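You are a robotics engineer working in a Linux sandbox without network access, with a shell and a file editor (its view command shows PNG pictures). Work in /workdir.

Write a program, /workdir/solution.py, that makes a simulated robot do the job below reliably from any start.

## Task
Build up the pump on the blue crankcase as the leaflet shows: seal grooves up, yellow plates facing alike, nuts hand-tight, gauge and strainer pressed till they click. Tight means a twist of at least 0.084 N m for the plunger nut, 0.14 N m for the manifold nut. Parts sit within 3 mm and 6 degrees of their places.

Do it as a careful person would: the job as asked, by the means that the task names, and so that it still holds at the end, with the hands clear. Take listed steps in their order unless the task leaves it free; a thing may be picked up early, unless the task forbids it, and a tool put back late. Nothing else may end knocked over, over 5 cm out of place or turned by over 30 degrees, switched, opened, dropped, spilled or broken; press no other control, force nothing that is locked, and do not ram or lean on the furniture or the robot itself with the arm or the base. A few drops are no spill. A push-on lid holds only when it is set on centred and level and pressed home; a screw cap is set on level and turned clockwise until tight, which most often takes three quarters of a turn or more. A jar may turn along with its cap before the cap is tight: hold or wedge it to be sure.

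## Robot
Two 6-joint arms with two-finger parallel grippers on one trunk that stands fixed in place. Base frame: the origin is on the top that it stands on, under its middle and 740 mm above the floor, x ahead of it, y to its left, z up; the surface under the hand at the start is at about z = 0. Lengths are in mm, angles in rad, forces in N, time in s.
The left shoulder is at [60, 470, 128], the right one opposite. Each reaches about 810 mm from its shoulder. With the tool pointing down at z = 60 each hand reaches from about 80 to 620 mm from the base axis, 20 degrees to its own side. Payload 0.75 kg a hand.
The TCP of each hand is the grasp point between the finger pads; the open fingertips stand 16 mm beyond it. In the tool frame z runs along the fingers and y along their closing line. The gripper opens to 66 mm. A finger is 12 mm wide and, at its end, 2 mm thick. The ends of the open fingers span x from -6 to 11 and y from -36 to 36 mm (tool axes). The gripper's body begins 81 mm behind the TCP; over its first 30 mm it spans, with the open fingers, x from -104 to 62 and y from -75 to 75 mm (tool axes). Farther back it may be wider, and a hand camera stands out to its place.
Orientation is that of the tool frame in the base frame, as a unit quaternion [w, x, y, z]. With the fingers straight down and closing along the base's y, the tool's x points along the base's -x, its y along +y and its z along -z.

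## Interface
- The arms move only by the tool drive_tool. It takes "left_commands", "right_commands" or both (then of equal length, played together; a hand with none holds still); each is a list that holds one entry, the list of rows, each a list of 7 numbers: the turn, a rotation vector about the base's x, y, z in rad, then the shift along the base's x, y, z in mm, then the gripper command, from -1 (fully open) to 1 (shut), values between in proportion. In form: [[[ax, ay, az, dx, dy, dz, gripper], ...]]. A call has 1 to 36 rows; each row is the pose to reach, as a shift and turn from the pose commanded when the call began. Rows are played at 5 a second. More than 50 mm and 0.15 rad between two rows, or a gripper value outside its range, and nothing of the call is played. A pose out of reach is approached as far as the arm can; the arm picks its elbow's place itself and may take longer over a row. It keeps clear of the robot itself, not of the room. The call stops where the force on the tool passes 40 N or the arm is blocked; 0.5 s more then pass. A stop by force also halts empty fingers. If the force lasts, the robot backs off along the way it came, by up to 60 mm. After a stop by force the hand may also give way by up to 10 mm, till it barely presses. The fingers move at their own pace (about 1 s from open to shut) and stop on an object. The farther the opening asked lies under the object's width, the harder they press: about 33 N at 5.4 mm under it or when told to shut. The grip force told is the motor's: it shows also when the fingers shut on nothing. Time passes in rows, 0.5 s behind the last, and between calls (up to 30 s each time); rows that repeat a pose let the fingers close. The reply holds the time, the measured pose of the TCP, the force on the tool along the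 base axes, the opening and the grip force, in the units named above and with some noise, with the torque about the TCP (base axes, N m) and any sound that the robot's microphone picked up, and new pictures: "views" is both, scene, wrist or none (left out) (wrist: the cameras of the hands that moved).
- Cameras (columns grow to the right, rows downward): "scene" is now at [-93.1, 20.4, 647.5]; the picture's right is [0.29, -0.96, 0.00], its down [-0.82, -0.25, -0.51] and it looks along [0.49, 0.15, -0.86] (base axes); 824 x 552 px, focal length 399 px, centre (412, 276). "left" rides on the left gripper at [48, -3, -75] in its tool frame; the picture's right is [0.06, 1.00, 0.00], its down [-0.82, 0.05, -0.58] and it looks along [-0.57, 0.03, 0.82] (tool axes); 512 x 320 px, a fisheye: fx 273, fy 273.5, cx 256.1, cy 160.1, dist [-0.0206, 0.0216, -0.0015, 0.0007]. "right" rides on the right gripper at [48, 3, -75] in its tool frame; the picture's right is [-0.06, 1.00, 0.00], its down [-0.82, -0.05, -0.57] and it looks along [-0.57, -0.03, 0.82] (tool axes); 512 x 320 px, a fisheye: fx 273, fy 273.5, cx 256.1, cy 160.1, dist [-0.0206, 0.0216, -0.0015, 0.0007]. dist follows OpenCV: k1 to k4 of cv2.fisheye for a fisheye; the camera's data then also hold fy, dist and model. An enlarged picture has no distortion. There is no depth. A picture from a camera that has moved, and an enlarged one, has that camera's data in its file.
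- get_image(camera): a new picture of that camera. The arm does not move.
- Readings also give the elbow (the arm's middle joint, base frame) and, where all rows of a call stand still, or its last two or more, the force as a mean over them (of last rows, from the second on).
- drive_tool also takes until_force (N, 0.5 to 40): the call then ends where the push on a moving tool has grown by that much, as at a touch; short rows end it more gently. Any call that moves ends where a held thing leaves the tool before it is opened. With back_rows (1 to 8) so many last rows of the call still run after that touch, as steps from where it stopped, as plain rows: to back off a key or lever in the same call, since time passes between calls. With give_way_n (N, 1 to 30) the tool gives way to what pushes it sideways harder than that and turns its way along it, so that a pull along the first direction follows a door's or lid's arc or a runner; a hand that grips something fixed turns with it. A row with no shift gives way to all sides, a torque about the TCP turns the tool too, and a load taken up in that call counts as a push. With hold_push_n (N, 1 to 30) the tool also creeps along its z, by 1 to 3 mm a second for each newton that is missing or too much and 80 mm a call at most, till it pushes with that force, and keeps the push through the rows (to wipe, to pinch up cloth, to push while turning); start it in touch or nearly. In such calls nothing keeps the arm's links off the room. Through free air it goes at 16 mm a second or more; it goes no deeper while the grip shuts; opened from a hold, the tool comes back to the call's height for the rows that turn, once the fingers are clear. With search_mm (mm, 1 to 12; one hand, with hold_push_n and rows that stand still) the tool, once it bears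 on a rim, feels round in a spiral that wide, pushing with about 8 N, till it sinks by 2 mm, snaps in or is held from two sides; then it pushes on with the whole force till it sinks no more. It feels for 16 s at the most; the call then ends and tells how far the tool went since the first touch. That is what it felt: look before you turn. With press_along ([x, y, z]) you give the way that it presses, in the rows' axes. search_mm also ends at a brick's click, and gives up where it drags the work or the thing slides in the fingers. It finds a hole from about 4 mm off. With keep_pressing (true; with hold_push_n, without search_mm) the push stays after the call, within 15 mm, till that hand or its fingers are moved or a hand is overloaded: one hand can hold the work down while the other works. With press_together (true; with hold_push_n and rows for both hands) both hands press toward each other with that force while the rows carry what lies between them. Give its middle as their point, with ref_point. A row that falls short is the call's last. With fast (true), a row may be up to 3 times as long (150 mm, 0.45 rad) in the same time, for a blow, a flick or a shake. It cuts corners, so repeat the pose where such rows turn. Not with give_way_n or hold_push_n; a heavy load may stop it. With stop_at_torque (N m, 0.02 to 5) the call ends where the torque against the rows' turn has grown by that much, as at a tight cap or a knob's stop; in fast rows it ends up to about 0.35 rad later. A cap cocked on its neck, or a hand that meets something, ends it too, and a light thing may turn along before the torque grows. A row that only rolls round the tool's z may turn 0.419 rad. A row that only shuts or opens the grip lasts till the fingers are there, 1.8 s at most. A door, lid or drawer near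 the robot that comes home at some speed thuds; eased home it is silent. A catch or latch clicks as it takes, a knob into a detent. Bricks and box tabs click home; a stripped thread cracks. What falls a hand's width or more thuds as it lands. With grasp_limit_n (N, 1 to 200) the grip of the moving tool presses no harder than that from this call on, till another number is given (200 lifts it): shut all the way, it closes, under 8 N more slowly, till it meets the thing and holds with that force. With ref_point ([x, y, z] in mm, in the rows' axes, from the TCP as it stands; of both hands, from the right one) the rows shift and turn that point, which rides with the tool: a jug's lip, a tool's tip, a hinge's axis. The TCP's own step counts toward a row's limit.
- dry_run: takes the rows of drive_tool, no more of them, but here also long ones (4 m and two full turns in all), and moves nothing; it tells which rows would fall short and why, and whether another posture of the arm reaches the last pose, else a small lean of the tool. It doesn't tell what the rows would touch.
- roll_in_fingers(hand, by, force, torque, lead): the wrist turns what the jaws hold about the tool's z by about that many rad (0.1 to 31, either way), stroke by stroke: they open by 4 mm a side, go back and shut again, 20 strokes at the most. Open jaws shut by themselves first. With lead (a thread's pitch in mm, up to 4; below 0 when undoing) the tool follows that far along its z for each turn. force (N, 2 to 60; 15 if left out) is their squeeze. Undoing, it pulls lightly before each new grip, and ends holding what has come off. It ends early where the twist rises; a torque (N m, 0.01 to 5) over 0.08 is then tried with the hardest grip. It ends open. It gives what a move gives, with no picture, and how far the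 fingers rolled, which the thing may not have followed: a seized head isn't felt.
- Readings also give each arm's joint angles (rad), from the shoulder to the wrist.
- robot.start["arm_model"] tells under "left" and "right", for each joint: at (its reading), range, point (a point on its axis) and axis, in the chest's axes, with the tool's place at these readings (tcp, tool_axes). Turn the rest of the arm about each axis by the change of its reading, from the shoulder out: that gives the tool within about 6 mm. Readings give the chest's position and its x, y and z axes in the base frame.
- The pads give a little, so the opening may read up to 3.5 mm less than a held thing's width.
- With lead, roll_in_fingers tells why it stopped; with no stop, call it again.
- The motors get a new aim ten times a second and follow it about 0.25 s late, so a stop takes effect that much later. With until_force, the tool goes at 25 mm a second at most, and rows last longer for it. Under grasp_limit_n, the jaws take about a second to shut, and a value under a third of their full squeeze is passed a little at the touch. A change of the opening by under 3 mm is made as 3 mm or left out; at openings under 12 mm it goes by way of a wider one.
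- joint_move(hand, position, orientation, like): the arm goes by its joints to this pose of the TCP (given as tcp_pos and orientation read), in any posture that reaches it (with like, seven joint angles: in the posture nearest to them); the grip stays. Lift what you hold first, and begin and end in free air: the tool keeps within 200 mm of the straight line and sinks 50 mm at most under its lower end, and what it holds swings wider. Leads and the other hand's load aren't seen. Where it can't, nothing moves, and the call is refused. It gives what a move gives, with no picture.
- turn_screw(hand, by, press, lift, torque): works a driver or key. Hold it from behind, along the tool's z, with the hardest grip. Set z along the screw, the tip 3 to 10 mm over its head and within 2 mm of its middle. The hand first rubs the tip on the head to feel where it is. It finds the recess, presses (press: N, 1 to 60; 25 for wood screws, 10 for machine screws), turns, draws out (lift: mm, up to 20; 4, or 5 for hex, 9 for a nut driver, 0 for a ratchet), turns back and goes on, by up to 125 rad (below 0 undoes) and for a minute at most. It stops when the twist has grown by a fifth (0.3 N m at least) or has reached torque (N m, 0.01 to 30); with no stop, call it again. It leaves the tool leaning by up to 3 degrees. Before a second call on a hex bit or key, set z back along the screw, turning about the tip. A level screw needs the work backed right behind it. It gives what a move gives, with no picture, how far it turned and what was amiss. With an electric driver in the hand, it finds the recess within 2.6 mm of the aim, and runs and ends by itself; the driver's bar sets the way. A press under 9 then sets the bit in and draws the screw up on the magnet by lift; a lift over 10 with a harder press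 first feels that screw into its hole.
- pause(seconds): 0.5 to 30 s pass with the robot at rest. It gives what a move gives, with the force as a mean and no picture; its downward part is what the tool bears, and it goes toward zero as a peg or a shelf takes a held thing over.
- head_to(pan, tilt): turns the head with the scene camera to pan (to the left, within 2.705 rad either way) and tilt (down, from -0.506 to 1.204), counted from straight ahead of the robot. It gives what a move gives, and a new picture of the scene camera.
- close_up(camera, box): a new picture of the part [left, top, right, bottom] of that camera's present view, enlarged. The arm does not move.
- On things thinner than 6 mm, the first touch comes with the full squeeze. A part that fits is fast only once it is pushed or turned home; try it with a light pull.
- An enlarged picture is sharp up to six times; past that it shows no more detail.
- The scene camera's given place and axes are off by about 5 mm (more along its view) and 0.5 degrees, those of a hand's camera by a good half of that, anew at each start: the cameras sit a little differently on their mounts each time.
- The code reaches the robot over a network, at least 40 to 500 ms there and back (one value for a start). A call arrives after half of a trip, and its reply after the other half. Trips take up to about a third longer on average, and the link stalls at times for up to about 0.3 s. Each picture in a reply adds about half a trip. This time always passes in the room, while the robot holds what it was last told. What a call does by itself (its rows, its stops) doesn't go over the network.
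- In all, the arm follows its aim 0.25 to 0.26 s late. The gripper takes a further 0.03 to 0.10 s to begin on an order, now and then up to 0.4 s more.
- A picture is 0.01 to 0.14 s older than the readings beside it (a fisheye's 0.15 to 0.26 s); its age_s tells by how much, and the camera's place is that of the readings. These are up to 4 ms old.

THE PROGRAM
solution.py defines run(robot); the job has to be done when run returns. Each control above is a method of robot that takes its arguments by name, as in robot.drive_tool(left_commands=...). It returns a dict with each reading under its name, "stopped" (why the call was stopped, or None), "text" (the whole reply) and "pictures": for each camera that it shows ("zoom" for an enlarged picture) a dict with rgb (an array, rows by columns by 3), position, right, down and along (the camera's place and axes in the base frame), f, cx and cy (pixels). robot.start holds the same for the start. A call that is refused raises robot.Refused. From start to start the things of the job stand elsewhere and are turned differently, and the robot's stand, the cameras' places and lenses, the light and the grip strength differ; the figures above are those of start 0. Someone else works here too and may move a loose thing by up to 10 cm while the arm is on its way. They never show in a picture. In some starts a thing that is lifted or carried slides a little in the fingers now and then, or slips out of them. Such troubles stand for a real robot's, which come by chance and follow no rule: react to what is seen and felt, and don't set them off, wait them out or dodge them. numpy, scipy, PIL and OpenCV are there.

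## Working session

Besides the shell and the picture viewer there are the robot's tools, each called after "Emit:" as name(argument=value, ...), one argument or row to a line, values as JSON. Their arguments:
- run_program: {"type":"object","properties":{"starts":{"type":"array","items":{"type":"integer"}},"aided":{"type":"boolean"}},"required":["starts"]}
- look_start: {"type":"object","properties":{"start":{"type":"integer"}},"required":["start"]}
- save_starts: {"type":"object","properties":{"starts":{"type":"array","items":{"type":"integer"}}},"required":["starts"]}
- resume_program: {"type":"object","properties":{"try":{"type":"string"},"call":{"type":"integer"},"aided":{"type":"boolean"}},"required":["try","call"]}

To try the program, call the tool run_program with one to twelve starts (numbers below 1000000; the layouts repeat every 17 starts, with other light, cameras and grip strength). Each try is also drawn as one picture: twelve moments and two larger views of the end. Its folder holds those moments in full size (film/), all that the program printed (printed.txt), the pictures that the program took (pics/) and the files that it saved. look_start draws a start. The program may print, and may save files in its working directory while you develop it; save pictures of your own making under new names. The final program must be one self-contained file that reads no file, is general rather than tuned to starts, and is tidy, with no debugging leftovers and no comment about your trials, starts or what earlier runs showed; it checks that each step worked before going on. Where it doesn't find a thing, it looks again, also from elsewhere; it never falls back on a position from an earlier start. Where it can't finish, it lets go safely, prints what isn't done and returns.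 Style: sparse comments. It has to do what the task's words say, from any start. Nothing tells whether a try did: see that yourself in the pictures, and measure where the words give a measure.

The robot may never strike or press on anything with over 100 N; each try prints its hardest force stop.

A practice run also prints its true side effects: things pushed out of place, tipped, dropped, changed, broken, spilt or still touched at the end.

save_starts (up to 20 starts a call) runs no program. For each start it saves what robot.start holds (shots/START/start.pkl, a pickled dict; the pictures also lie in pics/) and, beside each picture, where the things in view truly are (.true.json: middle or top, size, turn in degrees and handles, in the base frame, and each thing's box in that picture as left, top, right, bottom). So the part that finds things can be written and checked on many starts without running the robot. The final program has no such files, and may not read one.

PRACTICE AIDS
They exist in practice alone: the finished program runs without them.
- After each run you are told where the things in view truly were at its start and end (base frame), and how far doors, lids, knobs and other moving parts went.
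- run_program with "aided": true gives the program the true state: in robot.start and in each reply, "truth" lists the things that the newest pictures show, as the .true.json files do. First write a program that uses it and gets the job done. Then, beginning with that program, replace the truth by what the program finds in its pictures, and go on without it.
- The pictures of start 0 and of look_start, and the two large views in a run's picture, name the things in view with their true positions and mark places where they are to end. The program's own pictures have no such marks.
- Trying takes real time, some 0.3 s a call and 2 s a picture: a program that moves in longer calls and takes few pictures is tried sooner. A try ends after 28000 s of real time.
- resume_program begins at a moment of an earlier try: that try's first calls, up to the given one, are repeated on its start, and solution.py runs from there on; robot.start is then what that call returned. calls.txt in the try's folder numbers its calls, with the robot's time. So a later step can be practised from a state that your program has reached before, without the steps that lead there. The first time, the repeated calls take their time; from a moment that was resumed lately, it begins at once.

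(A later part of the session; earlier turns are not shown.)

```bash
cd /workdir && ls && wc -l dev/*.py && cat dev/mkdbg.sh && cat tmp/s.sh
```

```text
dev
dev_032
dev_ctx4
pics
runs
shots
solution.py
start0
tmp
    11 dev/build.py
    53 dev/dbg.py
    11 dev/e1.py
    22 dev/e2.py
    29 dev/e3.py
    14 dev/e4.py
    20 dev/e5.py
    71 dev/lib0.py
    67 dev/off.py
   395 dev/p1_core.py
   133 dev/p2_parts.py
   367 dev/p3_arm.py
   139 dev/p4_bench.py
    94 dev/p4b_spot.py
   217 dev/p5_job.py
   263 dev/p6_handle.py
   216 dev/p7_run.py
    87 dev/p8_main.py
    51 dev/vis0.py
    52 dev/x1.py
    31 dev/x2.py
    42 dev/x3.py
    34 dev/x4.py
    13 dev/x5.py
    12 dev/x6.py
    45 dev/xb.py
  2489 total
#!/bin/bash
# usage: dev/mkdbg.sh LIMIT 'MODES' [extra files]
cd /workdir; L=$1; M=$2; shift; shift
sed -e "s/@LIMIT@/$L/" -e "s/@MODES@/$M/" dev/dbg.py > tmp/dbg_now.py
python dev/build.py tmp/dbg_now.py "$@"
#!/bin/bash
cut -c1-${W:-190} /workdir/runs/$1/say.txt | grep -v '^ *#' | grep -v "    lower" | grep -v "    settled" | grep -v "      feel" | sed 's/np.float64//g; s/; the commanded pose is now the measured one//; s/(the readings are from after the stop)//'
```

```bash
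cd /workdir && cat dev/p1_core.py dev/p2_parts.py
```

```text
"""Builds the plunger pump on the blue crankcase. Lengths in mm, angles in rad."""
import itertools

import cv2
import numpy as np
from scipy.spatial.transform import Rotation

UP = np.array([0.0, 0.0, 1.0])


class Trouble(Exception):
    """A step did not work."""


# ---------------------------------------------------------------- frames

def vec(*values):
    return np.array(values, float)


def norm(v):
    return float(np.linalg.norm(v))


def unit(v):
    return v / (norm(v) + 1e-18)


def wrap(angle, period=2 * np.pi):
    return (angle + period / 2) % period - period / 2


def rot_x(a):
    return np.array([[1, 0, 0], [0, np.cos(a), -np.sin(a)], [0, np.sin(a), np.cos(a)]])


def rot_y(a):
    return np.array([[np.cos(a), 0, np.sin(a)], [0, 1, 0], [-np.sin(a), 0, np.cos(a)]])


def rot_z(a):
    return np.array([[np.cos(a), -np.sin(a), 0], [np.sin(a), np.cos(a), 0], [0, 0, 1]])


def turn(w):
    return cv2.Rodrigues(np.array(w, float))[0]


def turn_of(R):
    axis, cosine = vec(R[2, 1] - R[1, 2], R[0, 2] - R[2, 0], R[1, 0] - R[0, 1]) / 2, (np.trace(R) - 1) / 2
    return unit(axis) * np.arctan2(norm(axis), cosine) if cosine > -0.9 else Rotation.from_matrix(R).as_rotvec()


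def turn_onto(a, b):
    """The least rotation that takes direction a to direction b."""
    axis = np.cross(a, b)
    return turn(unit(axis) * np.arctan2(norm(axis), a @ b))


def frame(p=(0, 0, 0), R=np.eye(3)):
    T = np.eye(4)
    T[:3, :3], T[:3, 3] = R, p
    return T


def inv(T):
    return frame(-T[:3, :3].T @ T[:3, 3], T[:3, :3].T)


def carry(T, points):
    return np.asarray(points, float) @ T[:3, :3].T + T[:3, 3]


def shifted(T, by):
    return frame(T[:3, 3] + by, T[:3, :3])


def spun(pose, angles):
    return [pose @ frame(R=rot_z(angle)) for angle in angles]


def nudge(x):
    return frame(x[:3], turn(x[3:]))


def nudge_of(T):
    return np.r_[T[:3, 3], turn_of(T[:3, :3])]


def yaw_of(T):
    return float(np.arctan2(T[1, 0], T[0, 0]))


def tilt_of(T):
    return float(np.arccos(np.clip(T[2, 2], -1, 1)))


def facing(yaw, pitch=0.0, roll=0.0):
    """Tool axes with the fingers down and the camera looking along yaw; pitch lowers the camera's side."""
    return rot_z(yaw) @ np.diag([-1.0, 1.0, -1.0]) @ rot_y(-pitch) @ rot_x(roll)


# ---------------------------------------------------------------- shapes

class Shape:
    """Edges to look for, and the solids that may hide them."""

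    def __init__(self):
        self.points, self.tangents = np.zeros((0, 3)), np.zeros((0, 3))
        self.posts, self.blocks, self.domes = [], [], []

    def add(self, points, tangents):
        self.points, self.tangents = np.vstack([self.points, points]), np.vstack([self.tangents, tangents])
        return self

    def ring(self, r, z, at=(0, 0), count=36):
        a = (np.arange(count) + 0.5) * 2 * np.pi / count
        c, s = np.cos(a), np.sin(a)
        return self.add(np.c_[at[0] + r * c, at[1] + r * s, z + 0 * a], np.c_[-s, c, 0 * a])

    def line(self, a, b, gap=4.0):
        a, b = np.array(a, float), np.array(b, float)
        count = max(2, round(norm(b - a) / gap))
        t = (np.arange(count)[:, None] + 0.5) / count
        return self.add(a + (b - a) * t, np.tile(unit(b - a), (count, 1)))

    def outline(self, half_x, half_y, z, corner, gap=4.0):
        for s in (-1, 1):
            self.line((s * half_x, corner - half_y, z), (s * half_x, half_y - corner, z), gap)
            self.line((corner - half_x, s * half_y, z), (half_x - corner, s * half_y, z), gap)
        return self

    def post(self, r, z0, z1, at=(0, 0), sides=0):
        """An upright cylinder; sides is the number of edge points on each flank."""
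        self.posts.append((at[0], at[1], r, z0, z1, sides))
        return self

    def hexagon(self, across, z0, z1):
        """A prism with flats toward +y and -y."""
        corners = [across / np.sqrt(3) * vec(np.cos(a), np.sin(a), 0) for a in np.arange(7) * np.pi / 3]
        for a, b in zip(corners, corners[1:]):
            self.line(a + z0 * UP, b + z0 * UP, across / 9).line(a + z0 * UP, a + (z1 - 0.7) * UP, (z1 - z0) / 5)
            self.line(a + (z1 - 0.35) * UP, b + (z1 - 0.35) * UP, across / 9)
        return self.post(across / 2, z0, z1 - 0.5)

    def dome(self, r, z, rise):
        self.domes.append((r, z, rise))
        return self.post(0.85 * r, z, z + 0.5 * rise).post(0.5 * r, z, z + 0.85 * rise)

    def block(self, low, high):
        self.blocks.append((np.array(low, float), np.array(high, float)))
        return self

    def join(self, other, at=(0, 0, 0), edges=True):
        if edges:
            self.add(other.points + at, other.tangents)
        for x, y, r, z0, z1, sides in other.posts:
            self.post(r, z0 + at[2], z1 + at[2], (x + at[0], y + at[1]), sides * edges)
        for low, high in other.blocks:
            self.block(low + at, high + at)
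        return self

    def squashed(self, scale):
        """Pressed along y to this share of its width, and bulging along x."""
        shape, stretch = Shape(), vec(1.25 - 0.25 * scale, scale, 1)
        shape.posts = [(x, y, r * scale, *rest) for x, y, r, *rest in self.posts]
        return shape.add(self.points * stretch, self.tangents * stretch)

    def clearance(self, points):
        """The least level distance from the points to the posts that stand higher than they are."""
        return min(np.min(np.hypot(points[:, 0] - x, points[:, 1] - y) - r, where=points[:, 2] < z1, initial=np.inf)
                   for x, y, r, _, z1, _ in self.posts)

    def hides(self, points, eye, slack=0.25):
        ray = eye - points + 1e-9
        hidden = np.zeros(len(points), bool)
        a = (ray[:, :2] ** 2).sum(1)
        for x, y, r, z0, z1, _ in self.posts:
            off = points[:, :2] - (x, y)
            b = (off * ray[:, :2]).sum(1)
            d = b * b - a * ((off ** 2).sum(1) - (r - slack) ** 2)
            root = np.sqrt(np.maximum(d, 0))
            t0, t1 = (z0 + slack - points[:, 2]) / ray[:, 2], (z1 - slack - points[:, 2]) / ray[:, 2]
            enter = np.maximum(np.maximum((-b - root) / a, np.minimum(t0, t1)), 0)
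            hidden |= (d > 0) & (np.minimum(np.minimum((root - b) / a, np.maximum(t0, t1)), 1) > enter)
        for low, high in self.blocks:
            t0, t1 = (low + slack - points) / ray, (high - slack - points) / ray
            hidden |= np.minimum(np.maximum(t0, t1).min(1), 1) > np.maximum(np.minimum(t0, t1).max(1), 0)
        return hidden

    def edges(self, eye):
        points, tangents = [self.points], [self.tangents]
        for x, y, r, z0, z1, sides in self.posts:
            away = np.hypot(eye[0] - x, eye[1] - y)
            if sides and away > 1.5 * r:
                for s in (-1, 1):
                    a = np.arctan2(eye[1] - y, eye[0] - x) + s * np.arccos(r / away)
                    z = z0 + (z1 - z0) * (np.arange(sides) + 0.5) / sides
                    points.append(np.c_[x + r * np.cos(a) + 0 * z, y + r * np.sin(a) + 0 * z, z])
                    tangents.append(np.tile(UP, (sides, 1)))
        for r, z, rise in self.domes:
            way = unit((eye - z * UP) / (r, r, rise))
            side = unit(np.cross(way, UP))
            a = np.linspace(0.25, np.pi - 0.25, 14)[:, None]
            points.append((np.cos(a) * side + np.sin(a) * np.cross(side, way)) * (r, r, rise) + z * UP)
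            tangents.append((np.cos(a) * np.cross(side, way) - np.sin(a) * side) * (r, r, rise))
        points, tangents = np.vstack(points), np.vstack(tangents)
        seen = ~self.hides(points, eye)
        return points[seen], tangents[seen]


def solids(shape, pose):
    """For each solid of a shape, the corners of its foot and of its top."""
    circle = np.c_[np.cos(np.arange(16) * np.pi / 8), np.sin(np.arange(16) * np.pi / 8)]
    outlines = [(circle * r + (x, y), z0, z1) for x, y, r, z0, z1, _ in shape.posts]
    outlines += [(np.array([(a[0], b[1]) for a in (low, high) for b in (low, high)]), low[2], high[2])
                 for low, high in shape.blocks]
    return [carry(pose, [(x, y, z) for x, y in outline for z in (z0, z1)]) for outline, z0, z1 in outlines]


# ---------------------------------------------------------------- pictures

def picture_pose(picture):
    u, _, v = np.linalg.svd(np.array([picture["right"], picture["down"], picture["along"]], float).T)
    return frame(picture["position"], u @ v)


def pick_up(image, uv):
    uv = np.atleast_2d(uv).astype(np.float32)
    flat = uv[None] if uv.ndim == 2 else uv
    out = cv2.remap(image, flat[..., 0], flat[..., 1], cv2.INTER_LINEAR, borderMode=cv2.BORDER_REPLICATE)
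    return out[0] if uv.ndim == 2 else out


def direction_field(image, floor=0.02):
    """Per pixel, the doubled edge direction, of length near 1 on a clear edge."""
    gx, gy = cv2.Sobel(image, -1, 1, 0) / 8, cv2.Sobel(image, -1, 0, 1) / 8
    xx, xy, yy = (gx * gx).sum(2), (gx * gy).sum(2), (gy * gy).sum(2)
    scale = xx + yy + floor ** 2
    return (xx - yy) / scale, 2 * xy / scale


class Fit:
    def __init__(self, pose, information, share, count):
        self.pose, self.information, self.share, self.count = pose, information, share, count


class View:
    """An undistorted picture and the pose of its camera."""

    def __init__(self, picture, pose=None, scale=1.0):
        self.rgb = cv2.resize(np.ascontiguousarray(picture["rgb"][..., :3]), None, fx=scale, fy=scale, interpolation=cv2.INTER_AREA)
        self.f, self.centre = scale * picture["f"], scale * vec(picture["cx"], picture["cy"]) - 0.5
        self.pose = picture_pose(picture) if pose is None else pose
        self.image = cv2.GaussianBlur(np.sqrt(self.rgb.astype(np.float32) / 255), (0, 0), 0.7)
        self.open = np.zeros(self.rgb.shape[:2], np.float32)
        self.open[3:-3, 3:-3] = 1
        self.fields = {}

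    @property
    def eye(self):
        return self.pose[:3, 3]

    def pixels(self, local):
        return self.f * local[..., :2] / np.maximum(local[..., 2:], 1e-3) + self.centre

    def project(self, points):
        return self.pixels(carry(inv(self.pose), points))

    def onto(self, uv, z):
        ray = self.pose[:3, :3] @ np.r_[(np.asarray(uv) - self.centre) / self.f, 1]
        return self.eye + ray * (z - self.eye[2]) / ray[2]

    def shows(self, uv):
        return pick_up(self.open, uv) > 0.99

    def cover(self, points, margin=3):
        """Marks the hull of these points as hidden."""
        uv = np.clip(self.project(points), -1e4, 1e4).astype(np.int32)
        hull = cv2.convexHull(uv)
        cv2.fillConvexPoly(self.open, hull, 0)
        cv2.polylines(self.open, [hull], True, 0, 2 * margin)
        self.fields = {}

    def from_above(self, image, low, size, z, cell):
        """The image as it falls on the plane z; rows run along y, columns along x."""
        K = np.array([[self.f, 0, self.centre[0]], [0, self.f, self.centre[1]], [0, 0, 1]])
        H = K @ inv(self.pose)[:3] @ np.array([[cell, 0, low[0]], [0, cell, low[1]], [0, 0, z], [0, 0, 1]])
        return cv2.warpPerspective(image, H, tuple(int(s) for s in size), flags=cv2.INTER_LINEAR | cv2.WARP_INVERSE_MAP)

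    def tints(self, table=None):
        """Per pixel, how much redder, yellower and brighter than the wood it is; table marks where wood is expected."""
        log = np.log(cv2.GaussianBlur(self.image, (0, 0), 0.5) + 0.02)
        tints = np.dstack([log[..., 0] - log[..., 1], log[..., 1] - log[..., 2], log.mean(2)])
        sample = tints[::3, ::3][(self.open if table is None else table)[::3, ::3] > 0]
        warm = sample[(sample[:, 0] > 0.02) & (sample[:, 1] > 0.07) & (sample[:, 2] > -0.8)]
        return self.without_tape(tints - np.median(warm if len(warm) > 50 else tints.reshape(-1, 3), axis=0))

    def without_tape(self, tints):
        """Makes long yellow strips look like wood. Brass that touches them is redder, and stays."""
        _, labels, boxes, _ = cv2.connectedComponentsWithStats(np.uint8(tints[..., 1] > 0.06))
        scale, lengths = self.f / self.eye[2], np.hypot(boxes[:, 2], boxes[:, 3])
        for label in np.nonzero((lengths > 60 * scale) & (boxes[:, 4] < 22 * scale * lengths))[0]:
            strip = labels == label
            redder = tints[..., 0] > np.median(tints[strip, 0]) + 0.03
            tints[(cv2.dilate(np.uint8(strip), np.ones((3, 3))) > 0) & ~redder & bool(label)] = 0
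        return tints

    def trace(self, shape, pose):
        """The shape's visible edge points, their pixels and the edge normals there."""
        to_camera = inv(self.pose) @ pose
        points, tangents = shape.edges(inv(to_camera)[:3, 3])
        uv = self.pixels(carry(to_camera, points))
        along = self.pixels(carry(to_camera, points + 0.01 * tangents)) - uv
        along /= np.linalg.norm(along, axis=1, keepdims=True) + 1e-12
        return points, uv, np.c_[-along[:, 1], along[:, 0]]

    def search(self, shape, pose, radius, plane=None):
        """Slides the shape by up to radius mm, square to plane or to the view, to where its edges match best."""
        points, uv, normals = self.trace(shape, pose)
        depth = carry(inv(self.pose) @ pose, points)[:, 2].mean()
        shrink = 1.25 ** max(0, round(np.log(self.f / depth / 1.5) / np.log(1.25)))
        size = (np.array(self.rgb.shape[1::-1]) / shrink).astype(int)
        scale = size / np.array(self.rgb.shape[1::-1])
        r = int(radius * self.f / depth / shrink) + 1
        if shrink not in self.fields:
            small = cv2.GaussianBlur(cv2.resize(self.image, size, interpolation=cv2.INTER_AREA), (0, 0), 0.7)
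            clear = cv2.resize(self.open, size, interpolation=cv2.INTER_AREA)
            self.fields[shrink] = [cv2.GaussianBlur(field, (0, 0), 0.8) * clear for field in direction_field(small)]
        fields = [cv2.copyMakeBorder(field, *[2 * r + 2] * 4, cv2.BORDER_CONSTANT) for field in self.fields[shrink]]
        votes = np.zeros((2 * r + 1, 2 * r + 1), np.float32)
        for (u, v), (x, y) in zip(np.round((uv + 0.5) * scale - 0.5).astype(int) + r + 2, normals):
            if 0 <= u < fields[0].shape[1] - 2 * r and 0 <= v < fields[0].shape[0] - 2 * r:
                window = np.s_[v:v + 2 * r + 1, u:u + 2 * r + 1]
                votes += (x * x - y * y) * fields[0][window] + 2 * x * y * fields[1][window]
        row, column = np.unravel_index(votes.argmax(), votes.shape)
        slide = np.r_[(vec(column, row) - r) / scale * depth / self.f, 0]
        slide, sight = self.pose[:3, :3] @ slide, carry(pose, points).mean(0) - self.eye
        return shifted(pose, slide if plane is None else slide - (sight + slide) * (slide @ plane) / ((sight + slide) @ plane))

    def nearest_edges(self, uv, normals, reach):
        steps = np.arange(-reach - 1, reach + 1.01, 0.5)
        line = uv[:, None] + steps[None, :, None] * normals[:, None]
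        across = normals[:, None, ::-1] * (1.5, -1.5)
        profile = sum(pick_up(self.image, line + k * across) for k in (-1, 0, 1)) / 3
        slope, steps = np.linalg.norm(profile[:, 2:] - profile[:, :-2], axis=2), steps[1:-1]
        peak = (slope[:, 1:-1] > slope[:, 2:]) & (slope[:, 1:-1] >= slope[:, :-2])
        merit = peak * np.minimum(slope[:, 1:-1], 0.07) * np.exp(-0.5 * (steps[1:-1] / (0.7 * reach)) ** 2)
        k, i = np.arange(len(uv)), merit.argmax(1) + 1
        a, b, c = slope[k, i - 1], slope[k, i], slope[k, i + 1]
        offset = steps[i] + 0.25 * (a - c) / np.minimum(a - 2 * b + c, -1e-6)
        strength = np.clip((b - 0.012) / 0.03, 0, 1) * (merit.max(1) > 0)
        return np.where(strength > 0, offset, 0), strength

    def fit(self, shape, pose, spread, prior=None, reaches=(8, 5, 3, 2)):
        """Moves the pose till the shape's edges lie on the picture's; spread is the doubt about prior."""
        prior = pose if prior is None else prior
        stiffness = np.diag(1 / np.array(spread, float) ** 2)
        for reach in reaches:
            points, uv, normals = self.trace(shape, pose)
            keep = self.shows(uv) if len(uv) else []
            if np.sum(keep) < 6:
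                return Fit(pose, np.zeros((6, 6)), 0.0, 0)
            points, uv, normals = points[keep], uv[keep], normals[keep]
            offset, strength = self.nearest_edges(uv, normals, reach)
            goal, soft = (uv * normals).sum(1) + offset, max(0.6, reach / 4)
            for step in range(5):
                to_camera = inv(self.pose) @ pose
                local = carry(to_camera, points)
                miss = goal - (self.pixels(local) * normals).sum(1)
                pull = np.c_[normals, -(normals * local[:, :2]).sum(1) / local[:, 2]] * self.f / local[:, 2:]
                pull = pull @ to_camera[:3, :3]
                J = np.c_[pull, np.cross(points, pull)]
                weight = strength / (1 + (miss / (soft * max(1, 3 - step))) ** 2) / (2 * soft) ** 2
                information = J.T @ (J * weight[:, None])
                gradient = J.T @ (weight * miss) + stiffness @ nudge_of(inv(pose) @ prior)
                pose = pose @ nudge(np.linalg.solve(information + stiffness, gradient))
        matched = strength * (np.abs(miss) < 1.2)
        return Fit(pose, information, float(matched.mean()), float(matched.sum()))

    def best_fit(self, shape, poses, spread):
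        fits = [self.fit(shape, pose, spread, reaches=(14, 10, 6, 4, 3, 2)) for pose in poses]
        return max(fits, key=lambda fit: fit.count)

    def locate(self, shape, pose, radius, spread, turns=(0,), enough=0.7, plane=None):
        """Search and fit, from the pose turned (about plane or the view) by each of turns till one fits well."""
        best = None
        for angle in turns:
            axis = unit(pose[:3, 3] - self.eye) if plane is None else plane
            start = frame(pose[:3, 3], turn(angle * axis) @ pose[:3, :3])
            fit = self.fit(shape, self.search(shape, start, radius, plane), spread, reaches=(14, 10, 6, 4, 3, 2))
            best = fit if best is None or fit.count > best.count else best
            if best.share > enough:
                break
        return best


# ---------------------------------------------------------------- the pump

DECK, ROD_TOP, CROWN, STUD_TOP = 82.0, 121.4, 134.0, 146.3
RODS, STUDS = (-42.0, 0.0, 42.0), (-76.0, 76.0)


def crankcase_shape():
    """The bare crankcase: y along the row of rods, the yellow plate toward -x."""
    shape = Shape().outline(25.7, 89.6, DECK, 6).outline(50, 115, 8, 4, gap=6)
    shape.block((-25.5, -89, 0), (25.5, 89, DECK - 1.2)).block((-45, -80, 0), (45, 80, 60))
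    shape.block((-10, -115, 27), (10, 0, 52)).block((-50, -115, 0), (50, 115, 8))
    for x in (-38, 38):
        shape.post(7, 8, 14, (x, -103)).post(7, 8, 14, (x, 103))
    for y in RODS:
        shape.ring(12.5, DECK, (0, y), 24).ring(3, ROD_TOP, (0, y), 10).post(3.9, DECK - 2, ROD_TOP - 2, (0, y), 8)
    for y in STUDS:
        shape.ring(3, STUD_TOP, (0, y), 10).post(3.85, DECK, STUD_TOP - 3, (0, y), 12)
    return shape


def manifold_shape():
    """Lying along y as it sits on the pump: the red port toward -y."""
    shape = Shape().block((-19, -62, 0), (19, 62, 52)).block((-11.4, -76, 0), (11.4, 76, 52))
    shape.block((-22, -50, 28), (22, 50, 44))
    a = (np.arange(14) + 0.5) * np.pi / 14
    for s in (-1, 1):
        shape.ring(12.4, 52, (0, 21 * s), 28).ring(5.05, 52, (0, 21 * s), 16).ring(6.4, 52, (0, 21 * s), 16)
        shape.ring(4.4, 52, (0, 76 * s), 16).post(11.4, 0, 52, (0, 76 * s)).line((19.05 * s, -52, 52), (19.05 * s, 52, 52))
        shape.add(np.c_[11.4 * np.cos(a), s * (76 + 11.4 * np.sin(a)), 52 + 0 * a], np.c_[-np.sin(a), s * np.cos(a), 0 * a])
        for x in (-11.4, 11.4):
            shape.line((x, 65 * s, 52), (x, 76 * s, 52), 3)
    return shape


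def turned(rings, *posts):
    shape = Shape()
    for r, z in rings:
        shape.ring(r, z, count=int(np.clip(3 * r, 12, 36)))
    for r, z0, z1, sides in posts:
        shape.post(r, z0, z1, sides=sides)
    return shape


def dome_nut(across, height, r, rise):
    return Shape().hexagon(across, 0, height).ring(r, height).dome(r, height, rise)


class Kind:
    """A sort of part. It is gripped across width at the height hold, with the force squeeze, by a hand that may lean."""

    def __init__(self, name, colour, shape, width, height, hold, squeeze, lean=0.4, flats=0):
        self.name, self.colour, self.shape, self.width, self.height = name, colour, shape, width, height
        self.hold, self.squeeze, self.lean, self.flats = hold, squeeze, lean, flats
        self.size = max(height, 2 * np.abs(shape.points[:, :2]).max())
        self.hull = np.vstack([*solids(shape, np.eye(4)), shape.points[::3] * (1, 1, 0)])


OIL_SEAL = Kind("oil seal", "black", turned([(12, 8.54), (9.42, 9), (5.34, 9), (12, 0.6), (7.84, 8.3)], (12, 0, 8.4, 4)),
                24, 9, 6.2, 10)
PLUNGER = Kind("ceramic plunger", "white", turned([(8, 29), (7.2, 30), (4.23, 30), (8, 0.45)], (8, 0, 29, 10)), 16, 30, 19, 20)
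PLUNGER_NUT = Kind("plunger nut", "brass", dome_nut(13, 9.3, 6.2, 3.2), 13, 12.6, 5.5, 27, lean=0, flats=6)
HOUSING = Kind("seal housing", "brass",
               turned([(14, 11.25), (13.32, 12), (8.35, 12), (14, 6.85), (14, 4), (14, 0.15)], (14, 0, 11.2, 4)), 28, 12, 6.5, 20)
WATER_SEAL = Kind("water seal", "green",
                  turned([(12, 8.7), (11.38, 9.3), (8.9, 9.25), (8.09, 9.25), (11.9, 0.7)], (12, 0, 8.4, 4)), 24, 9.3, 5.8, 2)
MANIFOLD = Kind("pump manifold", "steel", manifold_shape(), 40, 52, 34, 200, flats=2)
CAP_NUT = Kind("manifold nut", "steel", dome_nut(19, 13.8, 8.9, 5.5), 19, 19.3, 6.5, 27, lean=0, flats=6)
GAUGE = Kind("gauge", "white", turned([(20, 44.5), (17.5, 45), (1.75, 43.5), (19, 26.4)], (19, 26.4, 42, 8), (20, 41, 44.4, 0),
                                      (4.9, 0, 26, 0)), 39, 45, 35, 30, lean=0.8)
STRAINER = Kind("strainer", "blue", turned([(10.7, 12), (10.5, 33.5), (7.5, 33.5), (4.9, 0.8), (4.9, 5.4)],
                                           (11, 12.6, 33, 10), (4.9, 0, 12.4, 6)), 22, 33.5, 23, 30, lean=0.8)
KINDS = (OIL_SEAL, PLUNGER, PLUNGER_NUT, HOUSING, WATER_SEAL, MANIFOLD, CAP_NUT, GAUGE, STRAINER)


LYING = rot_y(np.pi / 2) @ rot_z(np.pi)


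class Part:
    """A loose part; the origin of its pose is the middle of its foot. It may stand in for another in a plan."""

    def __init__(self, kind, pose, merit=1.0, instead=None):
        self.kind, self.pose, self.merit, self.instead = kind, pose, merit, instead
        self.failed = []

    @property
    def middle(self):
        return carry(self.pose, UP * self.kind.height / 2)

    @property
    def posture(self):
        """1 upright, 0 on its side, -1 upside down."""
        return round(self.pose[2, 2])

    def level_pose(self):
        """The pose made exactly upright or, for a part on its side, exactly level with its x up."""
        if self.posture:
            R = turn_onto(self.pose[:3, 2], self.posture * UP) @ self.pose[:3, :3]
        else:
            R = rot_z(np.arctan2(self.pose[1, 2], self.pose[0, 2])) @ LYING
        return frame(self.middle, R) @ frame(-UP * self.kind.height / 2)


class Seat:
    """A part's place on the pump: its foot at the height z, with the fingers above floor.

    On the way down the foot meets its rod or hole at the height entry, and is surely on once it is bite lower.
    Fingertips that stand span apart press on its top."""

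    def __init__(self, kind, y, z, floor, entry, bite, span=0.0):
        self.kind, self.y, self.z, self.floor, self.entry, self.bite, self.span = kind, y, z, floor, entry, bite, span
        self.pose, self.way = frame((0, y, z)), entry - z


SEATS = (*(Seat(OIL_SEAL, y, DECK - 9, DECK, ROD_TOP, 6, 19) for y in RODS),
         *(Seat(PLUNGER, y, DECK + 1, DECK, ROD_TOP, 6, 11) for y in RODS),
         *(Seat(PLUNGER_NUT, y, DECK + 31, DECK + 31, ROD_TOP, 0.5) for y in RODS),
         *(Seat(HOUSING, y, DECK, DECK, 123, 17, 20) for y in RODS),
         *(Seat(WATER_SEAL, y, DECK + 12, DECK + 12, 124, 7, 19) for y in RODS),
         Seat(MANIFOLD, 0, DECK, DECK, STUD_TOP, 8, 26),
         *(Seat(CAP_NUT, y, CROWN, CROWN, STUD_TOP, 3.5) for y in STUDS),
         Seat(STRAINER, 21, CROWN - 12, CROWN, CROWN, 3.5, 16),
         Seat(GAUGE, -21, CROWN - 13, CROWN, CROWN, 3.5, 26))


def unlike_wood(tints):
    red, yellow, bright = np.moveaxis(tints, -1, 0)
    return (np.abs(red) > 0.045) | (np.abs(yellow) > 0.075) | (bright < -0.42)


def blueness(image):
    return image[..., 2] - np.maximum(image[..., 0], image[..., 1] - 0.02)
```

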